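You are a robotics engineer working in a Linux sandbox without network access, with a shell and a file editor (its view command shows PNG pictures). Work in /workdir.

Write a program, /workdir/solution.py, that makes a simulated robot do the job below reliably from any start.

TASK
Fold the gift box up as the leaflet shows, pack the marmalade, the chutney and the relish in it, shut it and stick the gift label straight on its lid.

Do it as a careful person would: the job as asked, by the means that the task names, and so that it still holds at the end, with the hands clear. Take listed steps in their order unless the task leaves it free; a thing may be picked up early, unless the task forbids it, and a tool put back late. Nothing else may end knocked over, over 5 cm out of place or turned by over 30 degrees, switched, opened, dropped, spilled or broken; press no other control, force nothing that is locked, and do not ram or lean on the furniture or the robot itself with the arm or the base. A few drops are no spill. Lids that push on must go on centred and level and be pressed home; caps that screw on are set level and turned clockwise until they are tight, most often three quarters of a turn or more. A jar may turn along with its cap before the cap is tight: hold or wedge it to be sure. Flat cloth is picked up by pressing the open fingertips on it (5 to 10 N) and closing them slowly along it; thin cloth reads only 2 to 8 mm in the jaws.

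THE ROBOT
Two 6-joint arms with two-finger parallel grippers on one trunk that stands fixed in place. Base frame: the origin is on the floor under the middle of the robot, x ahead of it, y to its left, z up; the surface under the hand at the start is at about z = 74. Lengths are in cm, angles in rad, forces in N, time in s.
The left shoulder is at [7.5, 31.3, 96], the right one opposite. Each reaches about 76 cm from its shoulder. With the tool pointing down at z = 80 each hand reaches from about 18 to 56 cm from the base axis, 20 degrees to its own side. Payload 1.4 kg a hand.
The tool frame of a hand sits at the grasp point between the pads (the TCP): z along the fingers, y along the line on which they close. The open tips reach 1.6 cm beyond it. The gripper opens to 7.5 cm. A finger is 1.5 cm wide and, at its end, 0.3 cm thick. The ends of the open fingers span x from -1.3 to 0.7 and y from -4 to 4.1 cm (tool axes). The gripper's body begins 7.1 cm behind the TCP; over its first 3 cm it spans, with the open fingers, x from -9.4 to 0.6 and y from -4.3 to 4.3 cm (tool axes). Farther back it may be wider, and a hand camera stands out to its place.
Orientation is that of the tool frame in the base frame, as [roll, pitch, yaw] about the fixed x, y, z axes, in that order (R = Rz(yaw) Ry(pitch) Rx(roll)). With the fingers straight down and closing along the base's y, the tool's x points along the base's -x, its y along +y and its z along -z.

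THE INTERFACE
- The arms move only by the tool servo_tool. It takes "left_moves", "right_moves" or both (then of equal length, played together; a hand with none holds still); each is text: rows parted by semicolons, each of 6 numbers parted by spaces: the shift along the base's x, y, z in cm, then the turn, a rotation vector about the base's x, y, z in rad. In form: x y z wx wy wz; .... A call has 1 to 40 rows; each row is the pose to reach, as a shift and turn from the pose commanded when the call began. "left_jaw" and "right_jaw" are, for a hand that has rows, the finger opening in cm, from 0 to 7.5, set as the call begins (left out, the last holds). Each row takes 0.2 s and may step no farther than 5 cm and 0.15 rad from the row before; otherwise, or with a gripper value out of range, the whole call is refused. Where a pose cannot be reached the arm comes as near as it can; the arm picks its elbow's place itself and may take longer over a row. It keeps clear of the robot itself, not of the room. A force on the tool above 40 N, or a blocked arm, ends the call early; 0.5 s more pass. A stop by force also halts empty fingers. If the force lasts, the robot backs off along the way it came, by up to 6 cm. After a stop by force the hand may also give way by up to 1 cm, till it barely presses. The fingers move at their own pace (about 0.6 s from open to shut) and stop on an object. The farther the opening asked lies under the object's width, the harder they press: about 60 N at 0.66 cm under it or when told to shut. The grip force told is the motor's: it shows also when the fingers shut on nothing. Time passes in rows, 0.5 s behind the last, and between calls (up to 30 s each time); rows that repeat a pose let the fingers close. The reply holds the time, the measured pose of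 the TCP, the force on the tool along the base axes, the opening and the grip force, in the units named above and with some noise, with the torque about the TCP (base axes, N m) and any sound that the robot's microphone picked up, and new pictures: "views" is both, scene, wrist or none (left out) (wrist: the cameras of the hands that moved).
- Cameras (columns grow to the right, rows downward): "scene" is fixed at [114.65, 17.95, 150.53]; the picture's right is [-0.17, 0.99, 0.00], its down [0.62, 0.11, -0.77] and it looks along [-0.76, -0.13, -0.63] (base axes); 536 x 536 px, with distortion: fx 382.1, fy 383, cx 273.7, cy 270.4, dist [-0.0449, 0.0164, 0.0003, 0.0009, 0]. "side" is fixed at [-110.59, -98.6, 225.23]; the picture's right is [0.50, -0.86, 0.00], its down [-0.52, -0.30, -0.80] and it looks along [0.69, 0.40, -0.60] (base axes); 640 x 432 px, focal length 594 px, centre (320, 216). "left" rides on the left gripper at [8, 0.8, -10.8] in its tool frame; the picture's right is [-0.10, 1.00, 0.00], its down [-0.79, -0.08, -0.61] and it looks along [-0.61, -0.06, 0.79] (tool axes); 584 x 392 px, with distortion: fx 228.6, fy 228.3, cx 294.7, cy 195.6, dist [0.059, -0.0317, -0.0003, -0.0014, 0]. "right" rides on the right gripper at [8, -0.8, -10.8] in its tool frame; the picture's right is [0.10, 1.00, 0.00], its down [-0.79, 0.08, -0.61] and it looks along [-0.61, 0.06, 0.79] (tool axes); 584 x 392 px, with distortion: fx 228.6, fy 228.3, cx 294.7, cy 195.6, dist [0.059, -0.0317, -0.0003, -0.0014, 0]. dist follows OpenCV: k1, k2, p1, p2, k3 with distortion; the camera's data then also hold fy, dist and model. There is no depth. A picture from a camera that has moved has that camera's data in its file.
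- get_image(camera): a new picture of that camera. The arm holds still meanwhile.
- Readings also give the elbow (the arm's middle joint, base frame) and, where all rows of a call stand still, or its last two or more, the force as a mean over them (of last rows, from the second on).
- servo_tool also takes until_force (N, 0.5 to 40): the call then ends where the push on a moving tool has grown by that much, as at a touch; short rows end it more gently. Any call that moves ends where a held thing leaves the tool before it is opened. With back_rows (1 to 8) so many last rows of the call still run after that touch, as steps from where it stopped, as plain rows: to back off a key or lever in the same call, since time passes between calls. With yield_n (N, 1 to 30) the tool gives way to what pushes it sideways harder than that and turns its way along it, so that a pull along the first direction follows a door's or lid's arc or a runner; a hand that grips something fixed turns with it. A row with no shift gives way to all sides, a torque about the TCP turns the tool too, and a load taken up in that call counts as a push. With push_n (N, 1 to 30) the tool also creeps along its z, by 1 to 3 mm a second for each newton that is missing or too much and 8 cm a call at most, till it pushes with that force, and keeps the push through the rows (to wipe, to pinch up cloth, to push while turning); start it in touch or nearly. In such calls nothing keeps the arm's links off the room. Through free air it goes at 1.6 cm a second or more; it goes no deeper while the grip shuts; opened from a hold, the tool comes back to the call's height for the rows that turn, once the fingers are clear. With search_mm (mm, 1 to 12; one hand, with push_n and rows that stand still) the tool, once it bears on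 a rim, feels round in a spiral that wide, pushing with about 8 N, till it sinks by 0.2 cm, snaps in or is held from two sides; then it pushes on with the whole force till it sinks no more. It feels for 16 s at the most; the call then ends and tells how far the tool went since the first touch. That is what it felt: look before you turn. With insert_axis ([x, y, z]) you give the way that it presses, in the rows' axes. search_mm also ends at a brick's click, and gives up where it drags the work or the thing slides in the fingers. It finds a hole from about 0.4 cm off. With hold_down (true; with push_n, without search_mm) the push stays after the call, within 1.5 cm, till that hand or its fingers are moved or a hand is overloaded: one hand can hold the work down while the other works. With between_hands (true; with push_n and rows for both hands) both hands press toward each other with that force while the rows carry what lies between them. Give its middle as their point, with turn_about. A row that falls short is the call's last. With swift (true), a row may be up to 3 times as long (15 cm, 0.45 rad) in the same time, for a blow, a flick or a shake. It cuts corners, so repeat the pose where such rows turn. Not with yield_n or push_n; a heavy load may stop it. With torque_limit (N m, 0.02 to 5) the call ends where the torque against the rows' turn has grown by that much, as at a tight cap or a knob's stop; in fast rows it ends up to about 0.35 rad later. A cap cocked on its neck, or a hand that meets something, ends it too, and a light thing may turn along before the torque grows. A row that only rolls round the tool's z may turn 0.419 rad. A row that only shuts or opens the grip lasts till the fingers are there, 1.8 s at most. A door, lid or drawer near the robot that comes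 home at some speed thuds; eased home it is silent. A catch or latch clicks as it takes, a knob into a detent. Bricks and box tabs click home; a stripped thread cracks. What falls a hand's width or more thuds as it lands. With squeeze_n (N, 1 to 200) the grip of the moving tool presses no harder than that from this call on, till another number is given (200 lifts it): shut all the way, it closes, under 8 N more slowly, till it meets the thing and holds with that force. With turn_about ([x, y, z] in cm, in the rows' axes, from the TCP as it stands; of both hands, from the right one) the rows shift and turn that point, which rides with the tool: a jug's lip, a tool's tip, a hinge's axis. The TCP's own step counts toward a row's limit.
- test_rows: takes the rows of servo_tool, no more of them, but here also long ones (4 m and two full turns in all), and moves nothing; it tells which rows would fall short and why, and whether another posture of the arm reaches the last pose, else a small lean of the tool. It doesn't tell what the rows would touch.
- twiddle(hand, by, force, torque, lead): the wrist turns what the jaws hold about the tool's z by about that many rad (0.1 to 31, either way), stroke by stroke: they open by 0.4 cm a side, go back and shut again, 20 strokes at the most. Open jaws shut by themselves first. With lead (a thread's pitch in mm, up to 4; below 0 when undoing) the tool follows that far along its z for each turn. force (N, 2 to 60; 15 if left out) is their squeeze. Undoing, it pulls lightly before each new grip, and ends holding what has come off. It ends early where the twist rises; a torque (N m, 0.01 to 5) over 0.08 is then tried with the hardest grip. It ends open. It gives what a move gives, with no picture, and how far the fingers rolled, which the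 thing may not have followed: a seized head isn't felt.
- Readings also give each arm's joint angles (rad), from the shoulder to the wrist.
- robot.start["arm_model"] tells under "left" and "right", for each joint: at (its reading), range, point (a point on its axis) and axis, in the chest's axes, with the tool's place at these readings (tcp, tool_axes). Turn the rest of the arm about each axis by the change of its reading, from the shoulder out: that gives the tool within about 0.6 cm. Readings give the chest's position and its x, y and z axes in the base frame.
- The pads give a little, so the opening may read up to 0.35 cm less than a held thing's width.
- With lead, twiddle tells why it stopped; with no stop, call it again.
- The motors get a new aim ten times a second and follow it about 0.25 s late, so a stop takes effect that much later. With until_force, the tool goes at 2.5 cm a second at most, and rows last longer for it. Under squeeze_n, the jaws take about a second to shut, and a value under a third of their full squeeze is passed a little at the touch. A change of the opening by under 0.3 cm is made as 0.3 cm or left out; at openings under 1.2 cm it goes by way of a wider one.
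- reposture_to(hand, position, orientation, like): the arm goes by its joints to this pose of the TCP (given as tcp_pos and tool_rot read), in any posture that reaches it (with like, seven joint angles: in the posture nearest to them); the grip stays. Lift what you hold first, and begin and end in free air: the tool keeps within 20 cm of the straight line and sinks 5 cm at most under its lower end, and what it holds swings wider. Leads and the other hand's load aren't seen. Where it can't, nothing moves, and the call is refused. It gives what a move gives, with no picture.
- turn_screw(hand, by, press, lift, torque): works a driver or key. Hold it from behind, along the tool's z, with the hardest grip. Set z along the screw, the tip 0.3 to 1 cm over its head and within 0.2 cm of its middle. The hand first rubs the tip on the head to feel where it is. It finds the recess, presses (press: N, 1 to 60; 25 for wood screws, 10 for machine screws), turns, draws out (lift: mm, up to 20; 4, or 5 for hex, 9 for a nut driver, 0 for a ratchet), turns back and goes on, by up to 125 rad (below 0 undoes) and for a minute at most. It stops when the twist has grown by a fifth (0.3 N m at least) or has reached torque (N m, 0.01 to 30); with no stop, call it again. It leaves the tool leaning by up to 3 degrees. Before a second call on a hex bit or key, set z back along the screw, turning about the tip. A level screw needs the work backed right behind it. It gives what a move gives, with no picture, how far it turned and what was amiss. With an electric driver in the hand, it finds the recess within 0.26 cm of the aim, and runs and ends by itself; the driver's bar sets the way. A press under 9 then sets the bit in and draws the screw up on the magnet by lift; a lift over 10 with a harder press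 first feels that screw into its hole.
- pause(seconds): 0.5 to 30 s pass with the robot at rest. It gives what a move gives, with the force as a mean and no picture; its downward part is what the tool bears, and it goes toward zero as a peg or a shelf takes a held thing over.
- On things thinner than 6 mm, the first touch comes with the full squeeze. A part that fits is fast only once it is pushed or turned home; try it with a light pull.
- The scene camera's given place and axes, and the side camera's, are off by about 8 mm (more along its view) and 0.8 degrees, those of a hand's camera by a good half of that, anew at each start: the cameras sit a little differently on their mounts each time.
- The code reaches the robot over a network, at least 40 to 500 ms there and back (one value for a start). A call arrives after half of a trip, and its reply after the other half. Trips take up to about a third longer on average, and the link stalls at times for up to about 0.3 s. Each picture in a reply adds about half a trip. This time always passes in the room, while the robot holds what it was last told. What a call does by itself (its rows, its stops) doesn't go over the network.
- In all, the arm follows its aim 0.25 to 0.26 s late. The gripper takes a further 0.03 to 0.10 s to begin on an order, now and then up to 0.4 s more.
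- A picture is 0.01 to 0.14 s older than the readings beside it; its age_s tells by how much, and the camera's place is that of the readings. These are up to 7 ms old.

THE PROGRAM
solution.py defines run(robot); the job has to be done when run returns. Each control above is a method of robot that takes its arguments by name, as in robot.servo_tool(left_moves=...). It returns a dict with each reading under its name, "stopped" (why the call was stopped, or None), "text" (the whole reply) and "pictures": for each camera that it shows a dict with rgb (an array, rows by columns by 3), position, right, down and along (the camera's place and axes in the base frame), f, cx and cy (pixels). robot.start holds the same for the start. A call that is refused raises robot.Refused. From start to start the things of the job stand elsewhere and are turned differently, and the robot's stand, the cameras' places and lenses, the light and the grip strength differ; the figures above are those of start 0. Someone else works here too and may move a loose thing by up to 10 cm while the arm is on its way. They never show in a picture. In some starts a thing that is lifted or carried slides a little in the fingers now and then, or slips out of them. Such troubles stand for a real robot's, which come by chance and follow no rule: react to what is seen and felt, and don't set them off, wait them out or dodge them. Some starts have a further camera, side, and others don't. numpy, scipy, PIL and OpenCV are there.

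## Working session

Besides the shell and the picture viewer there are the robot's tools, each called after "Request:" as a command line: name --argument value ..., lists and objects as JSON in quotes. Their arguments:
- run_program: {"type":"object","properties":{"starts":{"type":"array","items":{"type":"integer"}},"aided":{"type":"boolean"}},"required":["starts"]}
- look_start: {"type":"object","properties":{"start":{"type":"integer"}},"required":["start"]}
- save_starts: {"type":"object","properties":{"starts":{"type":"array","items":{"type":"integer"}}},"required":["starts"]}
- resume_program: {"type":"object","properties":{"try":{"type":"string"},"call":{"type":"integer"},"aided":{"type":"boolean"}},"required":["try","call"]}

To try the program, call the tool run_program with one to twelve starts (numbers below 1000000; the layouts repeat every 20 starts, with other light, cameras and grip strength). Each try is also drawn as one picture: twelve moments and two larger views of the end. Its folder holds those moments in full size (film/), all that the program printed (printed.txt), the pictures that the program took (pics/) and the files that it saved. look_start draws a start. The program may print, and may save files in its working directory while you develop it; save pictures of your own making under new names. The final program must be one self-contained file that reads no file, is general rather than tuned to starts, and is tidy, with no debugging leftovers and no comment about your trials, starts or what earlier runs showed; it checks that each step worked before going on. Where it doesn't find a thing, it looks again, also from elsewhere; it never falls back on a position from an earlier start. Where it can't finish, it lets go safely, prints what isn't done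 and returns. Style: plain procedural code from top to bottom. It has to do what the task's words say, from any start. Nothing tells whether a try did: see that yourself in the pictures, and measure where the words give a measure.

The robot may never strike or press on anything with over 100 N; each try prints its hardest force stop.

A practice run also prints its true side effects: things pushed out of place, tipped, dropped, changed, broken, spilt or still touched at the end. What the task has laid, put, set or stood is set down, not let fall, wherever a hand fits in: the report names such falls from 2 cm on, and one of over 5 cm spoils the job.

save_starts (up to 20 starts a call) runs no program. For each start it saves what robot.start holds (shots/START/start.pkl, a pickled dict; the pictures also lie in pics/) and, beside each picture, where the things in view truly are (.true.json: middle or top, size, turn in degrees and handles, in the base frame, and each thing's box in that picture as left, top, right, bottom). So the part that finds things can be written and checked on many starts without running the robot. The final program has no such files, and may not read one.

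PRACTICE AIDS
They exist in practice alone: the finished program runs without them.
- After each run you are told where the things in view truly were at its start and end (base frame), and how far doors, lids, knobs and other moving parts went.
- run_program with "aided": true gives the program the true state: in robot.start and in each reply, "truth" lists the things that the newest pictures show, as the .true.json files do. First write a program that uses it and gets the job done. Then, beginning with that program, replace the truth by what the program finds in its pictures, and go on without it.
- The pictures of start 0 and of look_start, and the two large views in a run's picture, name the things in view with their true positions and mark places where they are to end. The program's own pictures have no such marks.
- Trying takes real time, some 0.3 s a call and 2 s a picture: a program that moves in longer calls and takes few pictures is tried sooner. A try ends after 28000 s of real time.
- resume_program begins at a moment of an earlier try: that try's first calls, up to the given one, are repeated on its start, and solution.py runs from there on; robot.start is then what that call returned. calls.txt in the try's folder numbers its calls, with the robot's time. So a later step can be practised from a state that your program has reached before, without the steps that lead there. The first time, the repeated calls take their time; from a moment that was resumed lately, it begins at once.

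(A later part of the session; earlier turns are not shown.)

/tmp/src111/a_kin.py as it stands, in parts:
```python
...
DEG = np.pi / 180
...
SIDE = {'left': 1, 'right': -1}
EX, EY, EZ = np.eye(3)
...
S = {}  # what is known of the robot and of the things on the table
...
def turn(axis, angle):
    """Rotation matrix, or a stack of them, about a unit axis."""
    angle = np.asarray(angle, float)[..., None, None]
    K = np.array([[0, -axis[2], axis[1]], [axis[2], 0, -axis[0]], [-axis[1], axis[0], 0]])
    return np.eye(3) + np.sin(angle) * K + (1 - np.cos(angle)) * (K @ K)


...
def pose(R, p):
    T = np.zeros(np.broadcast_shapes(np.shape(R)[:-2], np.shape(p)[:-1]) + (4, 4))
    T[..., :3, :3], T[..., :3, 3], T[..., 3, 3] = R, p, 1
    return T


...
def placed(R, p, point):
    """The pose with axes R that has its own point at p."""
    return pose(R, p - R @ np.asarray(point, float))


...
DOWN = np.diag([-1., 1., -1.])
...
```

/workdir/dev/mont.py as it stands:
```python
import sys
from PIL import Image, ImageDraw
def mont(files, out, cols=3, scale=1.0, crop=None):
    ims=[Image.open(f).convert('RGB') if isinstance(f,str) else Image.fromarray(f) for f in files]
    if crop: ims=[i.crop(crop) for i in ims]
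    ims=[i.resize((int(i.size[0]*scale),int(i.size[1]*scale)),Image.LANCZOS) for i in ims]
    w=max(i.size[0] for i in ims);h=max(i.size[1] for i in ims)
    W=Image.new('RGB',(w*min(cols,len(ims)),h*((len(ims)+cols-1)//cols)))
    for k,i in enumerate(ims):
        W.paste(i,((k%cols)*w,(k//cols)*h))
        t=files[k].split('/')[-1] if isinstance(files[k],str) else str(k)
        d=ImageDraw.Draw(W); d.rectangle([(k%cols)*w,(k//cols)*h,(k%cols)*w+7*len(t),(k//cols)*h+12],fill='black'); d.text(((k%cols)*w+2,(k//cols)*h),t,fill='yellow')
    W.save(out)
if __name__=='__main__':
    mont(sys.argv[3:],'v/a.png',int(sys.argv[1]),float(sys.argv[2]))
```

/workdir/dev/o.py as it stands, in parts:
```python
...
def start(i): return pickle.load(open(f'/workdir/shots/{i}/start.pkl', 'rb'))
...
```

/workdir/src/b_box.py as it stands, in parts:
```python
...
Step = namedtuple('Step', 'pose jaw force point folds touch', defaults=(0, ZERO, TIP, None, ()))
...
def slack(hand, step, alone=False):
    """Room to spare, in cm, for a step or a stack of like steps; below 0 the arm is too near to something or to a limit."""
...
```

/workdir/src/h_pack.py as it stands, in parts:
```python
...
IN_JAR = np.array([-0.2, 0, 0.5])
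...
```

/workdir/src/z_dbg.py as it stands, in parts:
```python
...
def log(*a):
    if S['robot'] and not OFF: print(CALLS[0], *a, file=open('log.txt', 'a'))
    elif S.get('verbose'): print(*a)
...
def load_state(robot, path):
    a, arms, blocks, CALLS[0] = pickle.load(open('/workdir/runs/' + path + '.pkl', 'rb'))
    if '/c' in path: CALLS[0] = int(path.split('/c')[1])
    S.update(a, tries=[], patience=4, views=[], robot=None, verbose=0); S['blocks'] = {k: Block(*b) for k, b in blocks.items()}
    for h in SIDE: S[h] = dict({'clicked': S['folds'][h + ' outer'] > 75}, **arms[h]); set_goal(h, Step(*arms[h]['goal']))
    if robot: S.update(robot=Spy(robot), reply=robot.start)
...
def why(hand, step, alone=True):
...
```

```bash
cd /workdir && cp -r src src_113; for i in 29 32 37 43; do echo "== $i"; grep -E "##|no room|!!" runs/113_start$i/log.txt | tail -11 | sed -E 's/ +/ /g' | cut -c1-150; done
```

```text
== 29
685 ## 1377s TROUBLE the left hand finds no free way
692 ## > q0.54 38 5 4 (0.0 -0.0 -0) 
692 ## 1413s move_label l 
692 ## 1413s TROUBLE the left hand finds no free way
699 ## > q0.56 38 5 4 (0.0 0.0 0) 
699 ## 1448s move_label l 
699 ## 1448s TROUBLE the left hand finds no free way
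706 ## > q0.56 38 5 4 (0.0 0.0 -0) rw=109(104) TRUE rw=103
706 ## 1483s move_label l 
706 ## 1483s TROUBLE the left hand finds no free way
713 ## > q0.53 38 5 4 (0.0 0.0 0) TRUE rw=103
== 32
539 ## > q0.53 41 0 3 (0.0 0.0 0) TRUE lt=78
539 ## 1175s pack_jar l relish
561 ## > q0.50 41 0 3 (-0.1 -0.0 -0) 
561 ## 1220s crease_flaps l 
605 ## > q0.55 41 -0 5 (0.3 -0.1 2) lid=-8(0) tuck=37(61)
605 ## 1326s crease_flaps l 
631 ## > q0.51 42 -0 7 (0.1 -0.3 1) tuck=45(61)
631 ## 1377s crease_flaps l 
657 ## > q0.52 42 -1 7 (0.3 -0.2 0) tuck=46(61)
657 ## 1429s crease_flaps l 
683 ## > q0.53 42 -1 7 (-0.2 -0.2 1) tuck=48(61)
== 37
486 ## > q0.16 42 -14 -1 (1.7 -1.5 0) back=82(88) lw=-9(0) lid=35(-21) rbe=82(89) rfe=83(79) ri=62(90) ro=75(90) rt=32(90) rw=9(-0) tuck=52(-0) TRUE f
493 ## > q0.20 42 -11 -2 (1.5 1.0 -0) back=70(88) lo=96(90) lid=127(-21) rbe=101(89) rfe=91(79) ri=68(90) ro=99(90) rt=39(90) rw=39(-0) tuck=44(-0) TR
500 ## > q0.18 42 -11 -1 (1.7 1.2 0) back=69(88) lo=100(90) lw=9(0) lid=118(-21) rbe=97(89) rfe=83(79) ri=74(90) ro=96(90) rt=51(90) tuck=110(-0) TRUE
507 ## > q0.44 43 -11 -1 (2.1 0.8 -0) back=59(88) front=82(89) lo=85(90) lid=-15(-21) rbe=94(89) rfe=105(79) ri=97(90) ro=96(90) rt=101(90) TRUE rfe=8
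507 no room: the right hand has no room to roll its side over
514 ## > q0.52 43 -11 -2 (0.2 0.0 -0) lo=97(90) rbe=99(94) ro=100(96) rt=107(101) TRUE rfe=86 ro=52 rt=39 ri=70 rbe=85 lo=43 lt=42 li=57 off -0.4 0.1 
514 no room: the right hand has no room to roll its side over
521 ## > q0.52 43 -11 -2 (0.3 -0.0 0) ri=93(98) rt=90(107) TRUE rfe=86 ro=52 rt=39 ri=70 rbe=85 lo=43 lt=42 li=57
521 no room: the right hand has no room to roll its side over
528 ## > q0.54 43 -11 -2 (0.1 -0.0 -0) TRUE rfe=86 ro=52 rt=39 ri=70 rbe=85 lt=42 li=57
528 no room: the right hand has no room to roll its side over
== 43
705 ## 1446s pack_jar l marmalade
727 ## > q0.53 46 -10 -9 (0.1 -0.0 -0) 
727 ## 1487s pack_jar l chutney
748 ## > q0.52 46 -10 -9 (0.0 -0.0 0) 
748 no room: the right hand has no room to move a jar
755 ## > q0.53 46 -10 -9 (-0.0 0.1 0) 
755 no room: the right hand has no room to move a jar
762 ## > q0.52 46 -10 -9 (-0.0 -0.0 -0) 
762 no room: the right hand has no room to move a jar
769 ## > q0.54 46 -10 -9 (-0.0 0.0 -0) 
769 no room: the right hand has no room to move a jar
```

```bash
cd /workdir && grep -E "TROUBLE|stopped" runs/113_start*/log.txt | sed -E 's/runs.113_start//; s/.log.txt//; s/ +/ /g' | cut -c1-130; grep -h "hover" runs/113_start*/log.txt | sed -E 's/ +/ /g; s/(\.[0-9]{2})[0-9]+/\1/g'| cut -c1-70
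```

```text
26:203 ## 386s TROUBLE the box has been moved
29:685 ## 1377s TROUBLE the left hand finds no free way
29:692 ## 1413s TROUBLE the left hand finds no free way
29:699 ## 1448s TROUBLE the left hand finds no free way
29:706 ## 1483s TROUBLE the left hand finds no free way
35:372 ## 715s TROUBLE the walls are not upright
38:61 ## 93s TROUBLE a move ended early: out of reach
38:76 ## 108s TROUBLE a move ended early: out of reach
40:292 !! stopped in row 27 (right hand): the force on the tool passed its limit at 6 [ 0.01 0.26 0. 2.85 -0.15 0.81 -1.69]
40:294 ## 584s TROUBLE a move ended early: stopped in row 27 (right hand): the force on the tool passed its limit at 64 N (the rea
42:809 !! stopped in row 1 (right hand): the force on the tool passed its limit at 68 [-0.55 0.28 0. 2.79 -0.78 1.57 -1.56]
42:811 ## 1563s TROUBLE a move ended early: stopped in row 1 (right hand): the force on the tool passed its limit at 68 N (the rea
655 hover [-0.5 0.45] 0.0 0.53 [-0.08 0.39 -0.42]
619 hover [-0.25 -0.45] 3.0 0.54 [-0.04 -0.41 -0.09]
697 hover [-0.2 -0.05] 2.25 0.68 [-0.13 -0.03 0.11]
712 hover [-0.15 0.45] 3.0 0.51 [ 0.24 0.11 -0.48]
704 hover [-0.6 0.2] 3.0 0.52 [-0.2 0.07 -0.26]
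680 hover [-0.2 -0.4] -0.75 0.54 [ 0.3 -0.7 -0.21]
844 hover [-0.75 -0.5 ] 3.0 0.64 [-0.16 -0.46 -0.23]
783 hover [ 0.1 -0.1] 3.0 0.51 [ 0.75 -0.54 -0.7 ]
```

```bash
cd /workdir && cat dev/ro.py | head -30; python3 dev/ro.py 113 | cut -c1-170
```

```text
import re,glob,sys
for f in sorted(glob.glob('runs/%s_start*/log.txt'%sys.argv[1])):
    for m in re.finditer(r'roll its side over (.)(.*?)##', open(f).read(), re.S):
        o=[]
        for l in m[2].split('\n')[1:]:
            if 'click' in l: o.append('*')
            elif ' gap ' in l:
                g=re.search(r'lag \[(.*?)\].*gap ([\d.]+)',l); y=abs(float(g[1].split()[1])); t=g[2]+('(%.0f)'%y if y>1.5 else '')
                if not o or o[-1]!=t or '*' not in o: o.append(t)
            elif 'tilt' in l: o.append('<'+' '.join(re.findall(r' %s([it]=\d+)'%m[1],l))+'>')
        print(f[5:-8].replace('start',''),m[1],*o[1:])
113_26 l <i=41 t=90> 1.82 1.58 1.48 1.31 * 1.64 <i=98 t=83>
113_26 r <i=45 t=87> 1.73 1.2 1.18 0.97(3) * 1.52(4) <i=86 t=94>
113_28 l <i=37 t=91> 1.73 1.54 1.4 1.59 1.92 1.32 0.89 * 1.11 1.27 <i=86 t=94>
113_28 r <i=44 t=89> 1.89 1.59 1.46 1.43(3) 1.32(5) * 1.4 0.86 1.13(2) 1.43(2) <i=86 t=94>
113_29 l <i=73 t=63> 0.84 1.4 0.88 * 1.19 1.47 <i=86 t=94>
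113_29 r <i=114 t=19> 0.88 1.44 0.8 0.88(4) 1.12(6) 1.44 0.8 0.91(3) * 1.4(4) <i=100 t=80>
113_32 l <i=110 t=22> 0.97 1.4 0.9 1.25 1.56 1.4 0.82 1.25 1.52 1.44 0.82 1.25 * 1.52 <i=100 t=81>
113_32 r <i=123 t=18> 0.82 1.44 0.86 0.9(3) 0.9(6) 1.44 0.82 0.86(3) 0.94(6) 1.4 0.82 0.9(4) 0.94(6) 1.4 0.82 0.9(3) 1.29(5) 1.4 0.86 0.9(4) 0.94(7) 1.36 0.82 0.94(3) * 1
113_35 l <i=30 t=97> 1.78 1.61 1.47 1.57 1.89 1.44 0.88 * 1.26 1.54 <i=86 t=94>
113_35 r <i=37 t=94> 1.85 1.54 1.4 1.44(3) * 1.61(4) <i=95 t=85>
113_36 l <i=72 t=65> 0.86 1.44 0.86 1.21 * 1.52 <i=99 t=81>
113_36 r <i=43 t=91> 1.91 1.17 1.13 0.94(3) * 1.44(3) <i=86 t=94>
113_37 l <i=35 t=98> 1.72 1.48 1.32 1.4 * 1.42 <i=101 t=80>
113_37 r <i=119 t=14> 0.88 1.44 0.8 0.92(3) 1.24(6) 1.4 0.8 0.92(4) 1.16(7) 1.38 0.84 0.94(4) 1.2(7) 1.44 0.84 0.94(4) 1.2(6) 1.4 0.84 0.96(3) 1.04(7) 1.42 0.84 0.96(3) 1
113_37 r <i=90 t=49> 0.84 1.44 0.84 0.92(3) 1.16(6) 1.38 0.84 0.96(4) 1.14(7) 1.38 0.84 0.92(4) 1.1(7) 1.42 0.84 0.94(3) 1.2(6) 1.4 0.84 0.94(4) 1.16(6) 1.4 0.84 0.98(3) 
113_38 l <i=40 t=90> 1.75 1.61 1.4 1.47 1.68 1.4 0.88 * 1.23 1.44 <i=86 t=94>
113_38 r <i=38 t=96> 1.78 1.47 1.23 * 0.94(3) 1.54(4) <i=86 t=94>
113_40 l <i=121 t=11> 0.94 1.4 0.95 1.17 1.34 1.44 0.85 1.25 1.5 1.23 0.82 1.23 1.43 1.39 0.85 1.23 * 1.5 <i=100 t=80>
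113_40 r <i=46 t=87> 1.92 1.5 1.33 1.27(3) * 1.5(4) <i=92 t=88>
113_42 r <i=36 t=97> 1.8 1.5 1.32 * 1.22 1.58 <i=98 t=82>
113_42 l <i=34 t=99> 1.87 1.48 1.27 0.94(2) * 1.24(3) <i=92 t=88>
113_43 l <i=38 t=93> 1.83 1.64 1.45 1.51 1.76 1.43 0.86 * 1.2 1.51 <i=86 t=94>
113_43 r <i=37 t=97> 1.95 1.43 0.92 * 1.03(3) 1.53(4) <i=86 t=94>
113_44 l <i=117 t=17> 0.86 1.53 0.86 1.28 * 1.62 <i=93 t=87>
113_44 r <i=118 t=15> 0.86 1.45 0.8 0.92(4) 1.22(7) 1.43 0.84 0.92(4) 1.13(7) 1.36 0.84 0.92(4) 1.22(7) 1.41 0.84 0.94(4) 1.05(7) 1.34 0.82 0.97(3) * 1.43(5) <i=100 t=80>
```

```bash
cd /workdir && cat > dev/reg.py <<'EOF'
import re, glob, sys, pickle
rows = []
for b in sys.argv[1:]:
  for d in sorted(glob.glob('runs/%s_start*' % b)):
    text = open(d + '/log.txt').read(); f = open(d + '/views.pkl', 'rb'); T = []
    while True:
        try: r = pickle.load(f); T.append((r['call'], r['truth']))
        except EOFError: break
    def at(side, call, before):
        seq = [t for c, t in T if c <= call][::-1] if before else [t for c, t in T if c >= call]
        return [next((round(t[n]['now']) for t in seq if n in t), -1) for n in ('gift box %s wall top' % side, 'gift box %s inner wall' % side)]
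    for side in ('left', 'right'):
        P = re.findall(r'pinch the %s inner.*?\n(\d+) gaps (\S+) (\S+) foot (\S+)' % side, text, re.S)
        m = re.search(r'(\d+) +roll its side over %s(.*?)tilt' % side[0], text, re.S)
        if not P or not m: continue
        t = re.search(r' %st=(\d+)' % side[0], m[2])
        rows.append((int(t[1]) if t else -1, d[5:].replace('_start', '_') + side[0], len(P), *P[-1][1:], at(side, int(P[-1][0]), 0), at(side, int(m[1]), 1)))
for r in sorted(rows): print(*r)
EOF
python3 dev/reg.py 111 113 | tr -d '[],' | paste - - 
```

```text
11 113_40l 2 6.37 5.84 0.19 -1 11 -1 36	14 113_37r 1 6.90 6.68 -0.09 0 12 4 33
15 113_44r 1 6.72 5.92 -0.24 0 13 1 26	17 111_31r 1 6.48 5.95 0.05 0 14 1 26
17 113_44l 2 6.89 5.50 -0.26 0 9 5 30	18 113_32r 1 7.02 5.81 -0.26 -1 11 1 29
19 113_29r 1 6.54 5.92 0.01 -1 13 1 26	22 113_32l 1 6.51 5.85 0.09 -1 11 1 24
57 111_24r 1 6.91 6.73 -0.20 1 12 1 15	61 111_34l 4 6.93 6.63 -0.25 0 13 1 17
63 113_29l 1 6.93 5.77 -0.18 0 9 1 12	65 111_23l 3 6.58 6.28 0.36 0 13 1 16
65 113_36l 1 6.55 5.73 -0.03 -1 12 1 22	66 111_30l 1 6.53 5.78 0.18 -1 12 1 17
67 111_33l 1 6.43 5.91 0.10 0 13 1 16	68 111_21r 1 6.46 5.83 -0.21 0 11 1 17
87 111_39l 1 6.59 5.74 -0.02 -1 14 1 18	87 113_26r 1 6.65 5.90 -0.15 0 14 1 22
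87 113_40r 1 6.54 5.82 0.05 -1 11 1 22	88 111_27r 1 6.43 5.93 0.24 -1 13 1 21
89 111_24l 1 6.65 6.33 -0.02 0 13 1 22	89 111_31l 1 6.60 5.92 -0.03 0 13 1 21
89 113_28r 1 6.40 5.94 0.05 0 13 3 21	90 111_21l 3 6.58 6.09 0.23 0 14 1 20
90 113_26l 1 6.73 5.88 -0.08 -1 11 1 18	90 113_38l 2 5.77 5.77 0.49 0 13 1 19
91 111_30r 1 6.60 5.86 -0.18 -1 12 1 19	91 113_28l 1 6.59 5.91 -0.08 -1 14 1 18
91 113_36r 1 6.71 6.40 -0.26 1 13 1 21	93 111_25l 1 6.52 6.36 -0.12 0 12 1 18
93 113_43l 1 6.55 5.86 0.12 -1 11 1 17	94 111_27l 1 6.56 6.37 0.02 0 12 1 15
94 113_35r 1 6.72 5.92 -0.22 0 12 1 18	96 111_22r 1 6.59 5.79 -0.15 -1 11 1 18
96 113_38r 1 6.51 5.77 -0.18 0 14 1 20	97 111_33r 2 6.73 5.74 -0.24 0 15 1 19
97 113_35l 1 6.72 6.40 -0.39 0 12 1 14	97 113_42r 1 7.01 5.86 -0.36 0 12 0 0
97 113_43r 1 6.40 5.84 0.17 -1 11 6 19	98 111_25r 1 6.55 6.38 -0.03 0 13 1 16
98 111_39r 1 6.64 6.37 -0.24 0 11 1 16	98 113_37l 1 6.28 5.82 0.67 -1 12 1 17
99 111_34r 1 6.63 6.42 -0.05 0 12 2 18	99 113_42l 1 6.62 6.41 -0.09 0 11 3 16
```

```bash
cd /workdir && cat > dev/rs2.py <<'EOF'
import re, glob, sys
rows = []
for b in sys.argv[1:]:
  for d in sorted(glob.glob('runs/%s_start*' % b)):
    text = open(d + '/log.txt').read()
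    for m in re.finditer(r'raise_side (.) \n(.*?)## +> (.*?)\n', text, re.S):
        s = m[1]; sh = re.search(r'.*tilt', m[2]); g = re.search(r'lag \[(.*?)\]', m[2])
        if not sh: continue
        f = lambda k, t: (re.findall(r' %s%s=(-?\d+)' % (s, k), t) or ['-1'])[-1]
        z = re.search(r'raise its side.*?z(\S+)', m[2])[1]
        rows.append((int(f('i', sh[0])), 'o' + f('o', sh[0]), '>', f('o', m[3]), d[13 + 1:] + s + '12'['roll its side' in text[:m.start()]], z, '%.1f' % (float(g[1].split()[1]) * (1 if s == 'r' else -1))))
for r in sorted(rows): print(*r)
EOF
python3 dev/rs2.py 111 113 | paste - - -
```

```text
-1 o-1 > -0 27l1 +6-2-7 -0.2	-1 o-1 > 0 23r2 +6+0-7 -0.1	-1 o-1 > 0 23r2 +6+2-7 -0.3
-1 o-1 > 0 23r2 +6+2-7 -0.3	-1 o-1 > 0 23r2 +6+2-7 -0.4	-1 o-1 > 0 23r2 +6+2-7 -0.5
-1 o-1 > 0 23r2 +6+3-6 -0.3	-1 o-1 > 0 23r2 +6+3-6 -0.4	-1 o-1 > 0 23r2 +6+3-6 -0.5
-1 o-1 > 0 23r2 +6+3-6 -0.7	-1 o-1 > 0 23r2 +6-0-7 -0.1	-1 o-1 > 0 23r2 +7+0-6 -0.4
-1 o-1 > 0 23r2 +7+1-6 -0.3	-1 o-1 > 0 40l1 +6-2-7 -0.1	-1 o-1 > 3 40l1 +6-2-7 -0.3
-1 o79 > 50 42r1 +6+3-6 -0.3	14 o71 > 44 29l1 +7-1-6 -0.2	16 o72 > 45 35l1 +6-3-6 0.0
17 o69 > -1 23l1 +7-0-6 -0.0	17 o74 > 44 24r1 +7+2-6 -0.4	17 o74 > 44 27l1 +6-3-6 -0.2
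18 o67 > -1 42l2 +7-0-6 -0.1	18 o70 > 43 39r2 +7+2-6 0.1	18 o70 > 44 25r1 +7+1-6 -0.0
19 o74 > 44 37l1 +6-3-6 0.0	19 o75 > -1 33l1 +6-3-6 -0.1	20 o70 > 44 22r1 +7+0-6 -0.1
20 o72 > -1 43l1 +7-1-6 -0.1	20 o72 > 44 21r1 +6+1-7 -0.1	20 o73 > -1 34l1 +7-2-6 -0.1
20 o73 > 44 30l1 +7-2-6 0.0	20 o74 > 45 34r2 +6+2-7 -0.1	21 o70 > 44 26l1 +7-1-6 -0.1
21 o72 > 43 35r2 +6+2-7 -0.1	21 o72 > 44 28l1 +6-2-6 -0.1	21 o76 > 46 39l1 +6-3-6 -0.1
22 o68 > 43 30r2 +6-0-7 -0.0	22 o70 > -1 25l2 +6-3-6 -0.1	22 o73 > 45 43r2 +6+2-7 -0.1
22 o74 > 44 33r2 +6+2-7 -0.2	22 o74 > 45 38l1 +7-2-6 -0.0	23 o69 > 43 38r2 +7+1-6 0.0
23 o69 > 44 21l2 +7-1-6 -0.1	24 o67 > 43 26r2 +7+1-6 0.1	24 o70 > -1 31l2 +7-1-6 -0.2
24 o75 > 45 36r2 +6+3-6 -0.1	25 o68 > -1 28r2 +7+0-6 -0.0	25 o73 > 44 27r2 +6+3-6 -0.1
25 o73 > 45 36l1 +6-2-6 -0.1	26 o68 > -1 24l2 +6-2-6 0.1	26 o73 > 44 40r2 +6+2-7 -0.2
27 o69 > 45 32l1 +6-1-7 -0.1	30 o68 > -1 44r2 +6-0-7 -0.2	30 o70 > 45 31r1 +6+2-7 -0.2
30 o71 > 44 29r2 +6+2-7 -0.2	33 o68 > -1 32r2 +7+1-6 -0.2	41 o-1 > 0 40l1 +6-2-7 -0.2
42 o59 > 36 37r2 +6-0-7 0.1	53 o-1 > 0 23r2 +7-0-6 -0.1	85 o30 > 18 44l1 +6-2-7 -0.2
```

```bash
cd /workdir && sed -n '/raise_side r/,$p' runs/113_start37/log.txt | grep -E "##|tilt|wall at" | head -14 | sed -E 's/ +/ /g; s/at \[.*gap/gap/' | cut -c1-230; for i in 44 40; do echo == $i; grep -B1 -A7 -m2 "raise_side l" runs/113_start$i/log.txt | grep -E "##|tilt|hold" | sed -E 's/ +/ /g' | cut -c1-170; done
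```

```text
343 ## 668s raise_side r 
354 38 -13 0 (-0.1 -0.1 0) li=98(90) lt=82(90) rfe=87(91) ri=42(12) ro=59(0) rt=7(0) tilt 0
366 ## > q0.59 38 -13 -0 (0.0 -0.0 0) ri=37(12) ro=36(39)
366 ## 713s close_side r 
372 wall gap 0.88 37.2
378 ## > q0.58 38 -13 -0 (-0.1 -0.1 0) 
382 38 -14 0 (-0.1 -0.2 0) li=99(90) lt=82(90) ri=119(37) ro=90(35) rt=14(0) tilt 0
415 45 -7 -3 (7.0 6.7 -3) li=98(90) ri=110(37) ro=90(35) rt=70(0) tilt 6
425 ## > q0.58 41 -12 -1 (2.6 1.3 -1) rfe=86(90) ri=66(90) ro=53(90) rt=43(90) TRUE lt=82
425 ## 838s close_side r 
431 wall gap 0.88 38.1
437 ## > q0.61 41 -12 -1 (-0.0 -0.0 -0) rfe=79(86)
440 40 -12 -1 (-0.2 -0.1 0) li=99(90) lt=82(90) rfe=89(79) ri=90(66) ro=87(52) rt=49(42) tilt 0
476 45 -9 -2 (4.3 3.4 -1) back=82(88) front=82(89) rfe=90(79) ri=113(66) ro=90(52) rt=66(42) tilt 0
== 44
423 ## > q0.65 35 -18 -24 (-1.0 0.0 -0) back=54(49)
423 ## 750s raise_side l 
423 hold r 0.54 (-3.5 -0.9 0.4 z-2+4-8 x-8-4-0) (-4.8 21.6 2.4 z+6-2-7 x-4-8-0)
434 35 -18 -24 (0.1 -0.2 -0) li=85(9) lo=30(-0) lt=14(-0) tilt 0
446 ## > q0.60 35 -18 -24 (0.1 -0.1 -0) li=43(9) lo=18(39)
== 40
320 ## > q0.67 37 -6 1 (0.0 -0.0 0) rfe=94(83)
320 ## 638s raise_side l 
320 hold r 0.64 (0.0 -4.5 0.3 z+1+1-9 x-9-2-1) (-4.6 21.5 2.4 z+6-2-7 x-4-8-0)
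331 37 -6 1 (-0.0 -0.1 0) tilt 0
343 ## > q0.67 37 -6 1 (0.0 -0.0 -0) lo=0(39)
343 ## 685s raise_side l 
343 hold r 0.64 (0.0 -4.5 0.3 z+1+1-9 x-9-2-1) (-4.6 21.4 2.6 z+6-2-7 x-4-8-0)
354 37 -6 1 (-0.0 -0.1 0) li=41(15) tilt 0
366 ## > q0.66 37 -6 1 (0.0 -0.0 -0) li=40(15) lo=0(39)
366 ## 731s raise_side l 
```

```bash
cd /workdir && f() { sed -E 's/ +/ /g; s/\[ /[/g' | cut -c1-$1; }; grep -B4 "stopped in row 27" runs/113_start40/log.txt | head -4 | f 170; grep "TROUBLE a move" runs/113_start40/log.txt | cut -c125-330; grep -B3 "stopped in row 1 " runs/113_start42/log.txt | head -3 | f 150; sed -n '808,809p' runs/113_start42/calls.txt | cut -c1-200; echo; grep -B3 -m2 "TROUBLE a move" runs/113_start38/log.txt | f 200 | head -4; echo; for i in 32 26 28; do sed -n '/crease_flaps/,$p' runs/113_start$i/log.txt | grep -A3 -m1 " push " | grep -v "##" | f 150; done; grep -h -A40 "crease_flaps" runs/11[13]_start*/log.txt | grep "## *>" | grep -o "tuck=[0-9]*(61)" | tr '\n' ' '
```

```text
291 ## > q0.64 37 -6 1 (-1.1 0.2 -7) back=56(51)
291 ## 551s fold_ear r rfe
291 push 0 r 0.22 (-7.4 -13.3 1.5 z+3+7-5 x+3-6-6) (-2.7 -10.2 3.4 z+1+7-6 x+3-6-6) (-5.3 -6.3 3.1 z-0+6-7 x+2-6-6)
291 hold l 0.62 (0.0 4.5 0.3 z+1-2-9 x-9+2-1) (-7.4 -13.3 1.5 z+3+7-5 x+3-6-6)
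readings are from after the stop); the commanded pose is now the measured one
806 take the label r 2.01 (3.0 -49.3 8.1 z+7-3-5 x-3-8+0) (3.4 -49.4 11.2 z+7-3-5 x-3-8+0) (3.0 -49.3 8.1 z+7-3-5 x-3-8+0)
806 lay the label r 0.69 (-1.0 -2.2 10.8 z+7-0-6 x-0-9+0) (-2.2 -2.2 7.3 z+7-0-6 x-0-9+0) (-2.2 -2.2 7.3 z+7-0-6 x-0-9+0)
808 at at [3.2 -49.23 8.17] lag [-0.21 -0.05 -0.09] rot [-0. 0. -1.] F [-3. 2. 3.] gap 5.05 0.1
808 1560.2 s servo_tool
809 1561.4 s servo_tool

57 glance 0.65 [0.26 0.3 ]
58 toe [-0.1 0.36 -0.35]
59 !! left hand out of reach, approached as far as the arm can: row 4 (row 4: the arm would meet the robot's body; short by 1.4 cm and 0.052 rad)
61 ## 93s TROUBLE a move ended early: out of reach

583 push 0 r 0.60 (6.5 1.1 21.6 z+2+5-7 x-8-1-3) (2.1 1.1 19.6 z+2+5-7 x-8-1-3) (1.8 1.1 15.9 z+2+5-7 x-8-1-3)
593 at [1.99 0.91 16.96] lag [-0.24 0.09 -0.91] rot [-0. 1. -0.] F [-0. -2. 10.] gap 0.0 37.7
594 41 0 5 (0.2 -0.0 2) li=102(90) lt=78(90) rt=77(90) tuck=110(-0) tilt 0
570 push 0 r 0.60 (6.4 1.2 21.6 z-0+6-7 x-7-4-4) (2.0 1.2 19.6 z-0+6-7 x-7-4-4) (1.8 1.2 15.8 z-0+6-7 x-7-4-4)
580 at [0.88 0.64 15.99] lag [0.88 0.36 0.03] rot [0. -2. -0.] F [-2. -1. 8.] gap 0.0 42.8
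581 38 0 5 (0.3 0.4 3) li=96(90) lt=83(90) tuck=115(-0) tilt 3
560 push 0 r 0.60 (6.4 1.2 21.6 z+0+6-7 x-7-4-4) (2.0 1.2 19.6 z+0+6-7 x-7-4-4) (1.8 1.2 15.8 z+0+6-7 x-7-4-4)
570 at [1.71 0.97 16.37] lag [0.06 0.03 -0.35] rot [-0. 0. -0.] F [1. -1. 7.] gap 0.0 43.0
571 40 -4 9 (-0.4 -0.1 1) tuck=115(-0) tilt 1
tuck=50(61) tuck=46(61) tuck=51(61) tuck=38(61) tuck=48(61) tuck=52(61) tuck=9(61) tuck=42(61) tuck=49(61) tuck=37(61) tuck=45(61) tuck=46(61) tuck=48(61) tuck=30(61) tuck=50(61) tuck=33(61) tuck=55(61) tuck=49(61) tuck=49(61) tuck=8(61) tuck=55(61) tuck=51(61) 
```

```bash
cd /workdir && cat > /tmp/t.py <<'EOF'
import sys; sys.path.insert(0, '/workdir')
exec(open('dev/o.py').read())
load_state(None, '113_start43/c748'); print(S['blocks']['relish'].pose[:3, 3])
b = S['blocks'].pop('relish')
for h in SIDE:
  for lean in (-12, 0, 12, 24, 32, 38, 45, 55):
    P = [[Step(placed(R, b.pose[:3, 3] + z * EZ, IN_JAR), 7.5) for z in (4, -1.3)] for R in turn(EZ, np.arange(0, 360, 10) * DEG) @ turn(EY, -lean * DEG) @ DOWN]
    sp = np.array([[slack(h, x, True) for x in p] for p in P]); k = sp.min(1).argmax(); print(h[0], lean, k * 10, why(h, P[k][sp[k].argmin()]), end='; ')
EOF
python3 /tmp/t.py
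```

```text
Traceback (most recent call last):
  File "/tmp/t.py", line 3, in <module>
    load_state(None, '113_start43/c748'); print(S['blocks']['relish'].pose[:3, 3])
    ~~~~~~~~~~^^^^^^^^^^^^^^^^^^^^^^^^^^
  File "/workdir/solution.py", line 2267, in load_state
    a, arms, blocks, CALLS[0] = pickle.load(open('/workdir/runs/' + path + '.pkl', 'rb'))
                                            ~~~~^^^^^^^^^^^^^^^^^^^^^^^^^^^^^^^^^^^^^^^^
FileNotFoundError: [Errno 2] No such file or directory: '/workdir/runs/113_start43/c748.pkl'
```

```bash
cd /workdir && ls && wc -l src/*.py && cat mk && cat dev/f1.py && cat dev/sub.py && diff -r src src_113 && echo same
```

```text
dev
dr
geom_dump.py
go
l2
lg
mk
mk2
off
pics
pv
runs
shots
solution.py
src
src_113
start0
v
   150 src/a_kin.py
   258 src/b_box.py
   264 src/c_ctl.py
    59 src/d_cam.py
   202 src/e_see.py
   100 src/f_things.py
   251 src/f_track.py
   468 src/g_fold.py
    61 src/h_pack.py
   124 src/i_shut.py
   107 src/j_label.py
   197 src/k_job.py
   113 src/z_dbg.py
  2354 total
#!/bin/bash
# ./mk dev/fX.py : from-scratch build
cd /workdir; (cat src/[a-y]_*.py src/z_dbg.py dev/h.py $1; echo "def run(robot): scratch(robot, job)") > solution.py; python3 -c "import solution"
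def job(robot): whole_run(robot)
def sub(p, *pairs):
    s = open(p).read()
    for a, b in zip(pairs[::2], pairs[1::2]):
        assert s.count(a) == 1, (p, a, s.count(a)); s = s.replace(a, b)
    open(p, 'w').write(s)
def redef(p, name, text):
    """replaces (or removes) a top-level function"""
    import re
    s = open(p).read(); m = re.search(r'^def %s\(.*?(?=^\S|\Z)' % name, s, re.S | re.M); assert m, name
    open(p, 'w').write(s[:m.start()] + (text.strip('\n') + '\n\n\n' if text else '') + s[m.end():])
same
```

```bash
cd /workdir && cat src/c_ctl.py
```

```text
# ---------------------------------------------------------------- moving the soft arms

FLEX = np.array([0, 0.03, 0.01, 0.19, 0.26, 0]) * DEG  # bend that the motors don't read, per N m
PLAY = np.array([0.17, 0.03, 0.03, 0.11, 0.15, 0]) * DEG  # and play that they don't read
DRAG = np.array([0.35, 1.15, 1.05, 0.85, 0.95, 0.87]) * DEG  # how far friction keeps each joint behind its aim


def motor_angles(hand):
    return np.delete(np.array(S['reply'][hand + '_joint angles']), 2)


def unread(hand, q):
    torques = gravity(hand, q)
    return S[hand]['offset'] + FLEX * torques + PLAY * np.r_[-S[hand]['swung'], np.tanh(20 * torques[1:])]


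def true_angles(hand):
    q = motor_angles(hand)
    return q + unread(hand, q)


def where(hand):
    return fk(hand, true_angles(hand)) if S['robot'] else S[hand]['goal'].pose


def as_read(hand, q):
    return inv(S[hand]['base']) @ fk(hand, q)


def opening(hand):
    return S['reply'][hand + '_finger_gap'] if S['robot'] else S[hand]['goal'].jaw


def check(condition, complaint):
    """In a rehearsal, all goes as planned."""
    if S['robot'] and not condition:
        raise Trouble(complaint)


def set_goal(hand, step):
    S[hand].update(goal=step, body=bodies(hand, step))


def anchor(hand):
    """Gives the arm its present pose as an absolute aim, so that later rows start from a known pose."""
    q = np.clip(motor_angles(hand), Q_LOW + 0.02, Q_HIGH - 0.02)
    T = as_read(hand, q)
    with suppress(S['robot'].Refused):
        S['reply'] = S['robot'].reposture_to(hand=hand, position=T[:3, 3].tolist(), like=np.insert(q, 2, 0).tolist(),
                                             orientation=Rotation.from_matrix(T[:3, :3]).as_euler('xyz').tolist())
    S[hand].update(aim=T, want=q, way=np.zeros(6))
    set_goal(hand, S[hand]['goal']._replace(pose=where(hand), force=ZERO))


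def begin(robot):
    start = robot.start
    cameras = {name: camera_pose(picture) for name, picture in start['pictures'].items()}
    S.update(robot=robot, reply=start, cameras=cameras, caution=0, retry=0, tries=[], patience=4, views=[], blocks={}, table=rectangle(0, 99, 99), folds=dict.fromkeys(PANELS, 0), most=dict.fromkeys(PANELS, 0))
    for hand in SIDE:
        T = pose(Rotation.from_euler('xyz', start[hand + '_tool_rot']).as_matrix(), start[hand + '_tcp_pos'])
        S[hand] = dict(offset=np.zeros(6), base=np.eye(4), stand=np.eye(4), swung=0, mount=inv(T) @ cameras.pop(hand), drag=DRAG, bias=np.zeros(6),
                       goal=Step(T, opening(hand)), holding=False, laden=False, clicked=False, load=LOAD[0, :3])
        anchor(hand)


def between(A, B, t):
    return placed(rotvec(t * logrot(B[:3, :3] @ A[:3, :3].T)) @ A[:3, :3], (1 - t) * apply(A, TIP) + t * apply(B, TIP), TIP)


def apart(A, B):
    return max(np.linalg.norm(apply(A, p) - apply(B, p)) for p in (TIP, ZERO)), np.linalg.norm(logrot(B[:3, :3] @ A[:3, :3].T))


def aim_for(hand, T, force, point):
    """The pose to command so that the tool truly comes to T against the joints' friction and pushes with force."""
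    arm = S[hand]
    q = ik(hand, T)[0]
    q = q - unread(hand, q) + give(hand, q, force, point)
    change = (q - arm['want']) / (0.15 * DEG)
    arm.update(way=np.clip(arm['way'] + change, -1, 1), swung=np.clip(arm['swung'] + 0.3 * change[0], -1, 1), want=q)
    drag = arm['drag'] * [1, 0.28 + 0.1 * abs(gravity(hand, q)[1]), 1, 1, 1, 1]
    return as_read(hand, np.clip(q + arm['way'] * drag + arm['bias'], Q_LOW + 0.005, Q_HIGH - 0.005))


def rows_to(aims):
    """The aims of each hand, with as many aims between them as the limits on a row ask for."""
    rows = {hand: [S[hand]['aim']] for hand in aims}
    for together in zip(*aims.values()):
        count = max(int(max(length / 4.6, angle / 0.145)) + 1 for length, angle in (apart(rows[hand][-1], T) for hand, T in zip(aims, together)))
        for hand, T in zip(aims, together):
            rows[hand] += [between(rows[hand][-1], T, (k + 1) / count) for k in range(count)]
    return {hand: poses[1:] for hand, poses in rows.items()}


def send(aims, **options):
    """Plays lists of aims, one list for each hand. Card that only brushes past both fingers can stop a call, which is then taken up again."""
    actor = S[next(iter(aims))]
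    while S['robot'] and all(aims.values()):
        rows = rows_to(aims)
        for hand in rows:
            start, part = S[hand]['aim'], rows[hand][:40]
            options[hand + '_moves'] = '; '.join(' '.join('%.5f' % v for v in np.r_[T[:3, 3] - start[:3, 3], logrot(T[:3, :3] @ start[:3, :3].T)]) for T in part)
            S[hand]['aim'] = part[-1]
        reply = S['reply'] = S['robot'].servo_tool(**options)
        stop, done = reply['stopped'], 40
        actor['clicked'] |= 'click' in reply['text']
        if any(float(cm) + 8 * float(rad) > 1.5 for cm, rad in re.findall(r'short by ([\d.]+) cm and ([\d.]+) rad', reply['text'])):
            stop = 'out of reach'
        if stop:
            rows = {hand: rows.get(hand, [S[hand]['aim']] * max(map(len, rows.values()))) for hand in SIDE}
            goals = {hand: S[hand]['goal'] for hand in SIDE}
            for hand in SIDE:
                anchor(hand)
            lost = re.search(r'(\d*) \((\w+) hand\): the held thing left', stop)
            if not lost or S[lost[2]]['laden']:
                raise Trouble('a move ended early: ' + stop)
            done = int(lost[1] or len(part)) - 1
            for hand in SIDE:
                set_goal(hand, goals[hand])
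        aims = {hand: poses[done:] for hand, poses in rows.items()}


def move(ways, pace=1.0, spin=0.035, rest=1, **options):
    """Takes hands through lists of steps, at pace cm and spin rad a row; the jaws go to the last step's opening at once. A hand that holds the box pushes back."""
    if not S['robot']:
        for hand, steps in ways.items():
            set_goal(hand, steps[-1])
        return
    for hand, steps in list(ways.items()):
        holder = S[other(hand)]
        if holder['holding'] and not holder['goal'].jaw and any(np.any(step.force) for step in steps + [S[hand]['goal']]):
            ways.setdefault(other(hand), [holder['goal']._replace(force=np.r_[-step.force[:2], holder['goal'].force[2]]) for step in steps])
    aims = {hand: [] for hand in ways}
    for hand in ways:
        S[hand]['want'] = motor_angles(hand)
        if ways[hand][-1].jaw != S[hand]['goal'].jaw:
            options[hand + '_jaw'] = float(np.clip(ways[hand][-1].jaw, 0, 7.5))
    for together in zip(*ways.values()):
        legs = [(hand, S[hand]['goal'], step) for hand, step in zip(ways, together)]
        count = max(int(max(*np.divide(apart(a.pose, b.pose), [pace, spin]), np.linalg.norm(b.force - a.force) / 3) - 1e-6) + 1 for _, a, b in legs)
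        for hand, a, b in legs:
            aims[hand] += [aim_for(hand, between(a.pose, b.pose, t), a.force + t * (b.force - a.force), b.point) for t in np.arange(1, count + 1) / count]
            set_goal(hand, b)
    send({hand: rows + rows[-1:] * rest for hand, rows in aims.items()}, **options)


def play(hand, steps, **options):
    """Takes a hand through steps, with a call for each opening of the jaws."""
    for _, part in groupby(steps, lambda step: step.jaw):
        move({hand: list(part)}, **options)


def set_jaw(hand, jaw, rows=3, **options):
    """Moves the fingers alone."""
    set_goal(hand, S[hand]['goal']._replace(jaw=jaw))
    send({hand: [S[hand]['aim']] * rows}, **{hand + '_jaw': float(np.clip(jaw, 0, 7.5))}, **options)


def let_go(hand):
    """Takes a hand off the card that it presses or grips."""
    arm, goal = S[hand], S[hand]['goal']
    arm['holding'] = False
    if (goal.touch or np.any(goal.force)) and not arm['laden']:
        jaw = max(goal.jaw, 3.5 * bool(goal.touch))
        if jaw > goal.jaw or np.any(goal.force):
            move({hand: [Step(goal.pose, jaw)]}, rest=0, squeeze_n=200)
        ends = np.array([shift(far * unit(up * EZ - goal.pose[:3, 2])) @ goal.pose for far in (4, 8) for up in (0, 0.5, 3)])
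        room = slack(hand, Step(np.r_[ends, [goal.pose]], jaw))
        if min(room[-1], slack(hand, Step(goal.pose))) < 0.2:
            move({hand: [Step(ends[np.argmax(np.minimum(room[:-1], 0.2))], jaw)]}, rest=0)
        set_goal(hand, Step(*arm['goal'][:2]))


def route(hand, step):
    """Joint angles, one set for each row, that take a hand through free air to a step."""
    way = [true_angles(hand)]
    way += find_way(hand, way[0], ik(hand, step.pose)[0], step.jaw)
    rows = [way[:1]]
    for a, b in zip(way, way[1:]):
        poses = fk(hand, np.linspace(a, b, 13))
        paces = np.interp(apply(poses, TIP)[1:, 2] - TABLE, [1.5, 5], [1.5, 4])
        spent = np.cumsum([0] + [max(np.divide(apart(*pair), [pace, 0.135])) + 1e-6 for pace, *pair in zip(paces, poses, poses[1:])])
        rows += [a + np.outer(np.interp(np.linspace(0, spent[-1], int(spent[-1]) + 2)[1:], spent, np.linspace(0, 1, 13)), b - a), [b]]
    return np.concatenate(rows)


def stagger(routes, jaws):
    """Routes of one length, in which the second hand sets out as early as it safely may."""
    (first, these), (second, those) = routes.items()
    gaps = np.array([arms_gap(body(second, those, jaws[second]), middles) for middles in body(first, these, jaws[first])])
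    for wait in range(len(these)):
        times = np.arange(max(len(these), wait + len(those)))
        i, j = np.minimum(times, len(these) - 1), np.clip(times - wait, 0, len(those) - 1)
        if (gaps[i, j] > 6)[(i < len(these) - 1) & (j > 0)].all():
            return {first: these[i], second: those[j]}


def hindered(hand, steps):
    return min(arms_slack(bodies(hand, step), S[other(hand)]['body']) for step in steps) < 1.5


def busy(hand):
    return S[hand]['laden'] or bool(S[hand]['goal'].touch) or np.any(S[hand]['goal'].force)


def travel(plans):
    """Takes hands through free air to the first of their steps, and an idle hand out of the way of those steps."""
    hands = sorted(plans, key=lambda hand: hindered(hand, plans[hand][:1]))
    for hand in hands:
        let_go(hand)
        S[hand]['base'] = S[hand]['stand']
    if not busy(other(hands[0])) and hindered(hands[0], plans[hands[0]][:1 if hands[1:] else None]):
        park(other(hands[0]))
    starts, jaws, routes = {hand: Step(where(hand), S[hand]['goal'].jaw) for hand in hands}, {hand: plans[hand][0].jaw for hand in hands}, {}
    for hand in hands:
        routes[hand] = S['robot'] and route(hand, plans[hand][0])
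        set_goal(hand, Step(*plans[hand][0][:2]))
    if S['robot']:
        for hand in hands:
            set_goal(hand, starts[hand])
        rows = stagger(routes, jaws) if hands[1:] else routes
        move({hand: [Step(T, jaws[hand]) for T in fk(hand, rows[hand][1:])] for hand in hands}, pace=4.5, spin=0.145, rest=0, squeeze_n=200)
        for hand in hands:
            learn_friction(hand, routes[hand][-1] - routes[hand][-5:][0])


def carry(hand, steps, load):
    """Travels with a thing in the fingers; load is its middle in the tool's frame."""
    S[hand]['load'] = load
    try:
        travel({hand: [step._replace(jaw=0) for step in steps]})
    finally:
        S[hand]['load'] = LOAD[0, :3]


def learn_friction(hand, moved):
    """Adapts the model of the joints' friction to where a free move has ended."""
    arm = S[hand]
    miss = np.clip(arm['want'] - motor_angles(hand), -0.8 * DEG, 0.8 * DEG) * (arm['way'] * moved > 2 * DEG)
    arm['drag'] = np.clip(arm['drag'] + 0.15 * miss * arm['way'], 0.5 * DRAG, 1.7 * DRAG)
    arm['bias'] = np.clip(arm['bias'] + 0.15 * miss, -0.5 * DEG, 0.5 * DEG)


def parked(hand):
    return Step(pose(DOWN, [30, 38 * SIDE[hand], 98]), S[hand]['goal'].jaw)


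def park(hand):
    travel({hand: [parked(hand)]})


def lag(hand):
    goal = S[hand]['goal']
    return apply(goal.pose, goal.point) - apply(where(hand), goal.point)


def follow(hand, steps, act=play, **options):
    """Takes a hand through steps one by one, pushing the harder the more it has fallen behind."""
    extra = ZERO
    for step in steps:
        act(hand, [step._replace(force=step.force + extra)], rest=0, **options)
        extra = 0.9 * extra + 1.6 * lag(hand)
        extra = extra / max(1, np.linalg.norm(extra) / 6)
```

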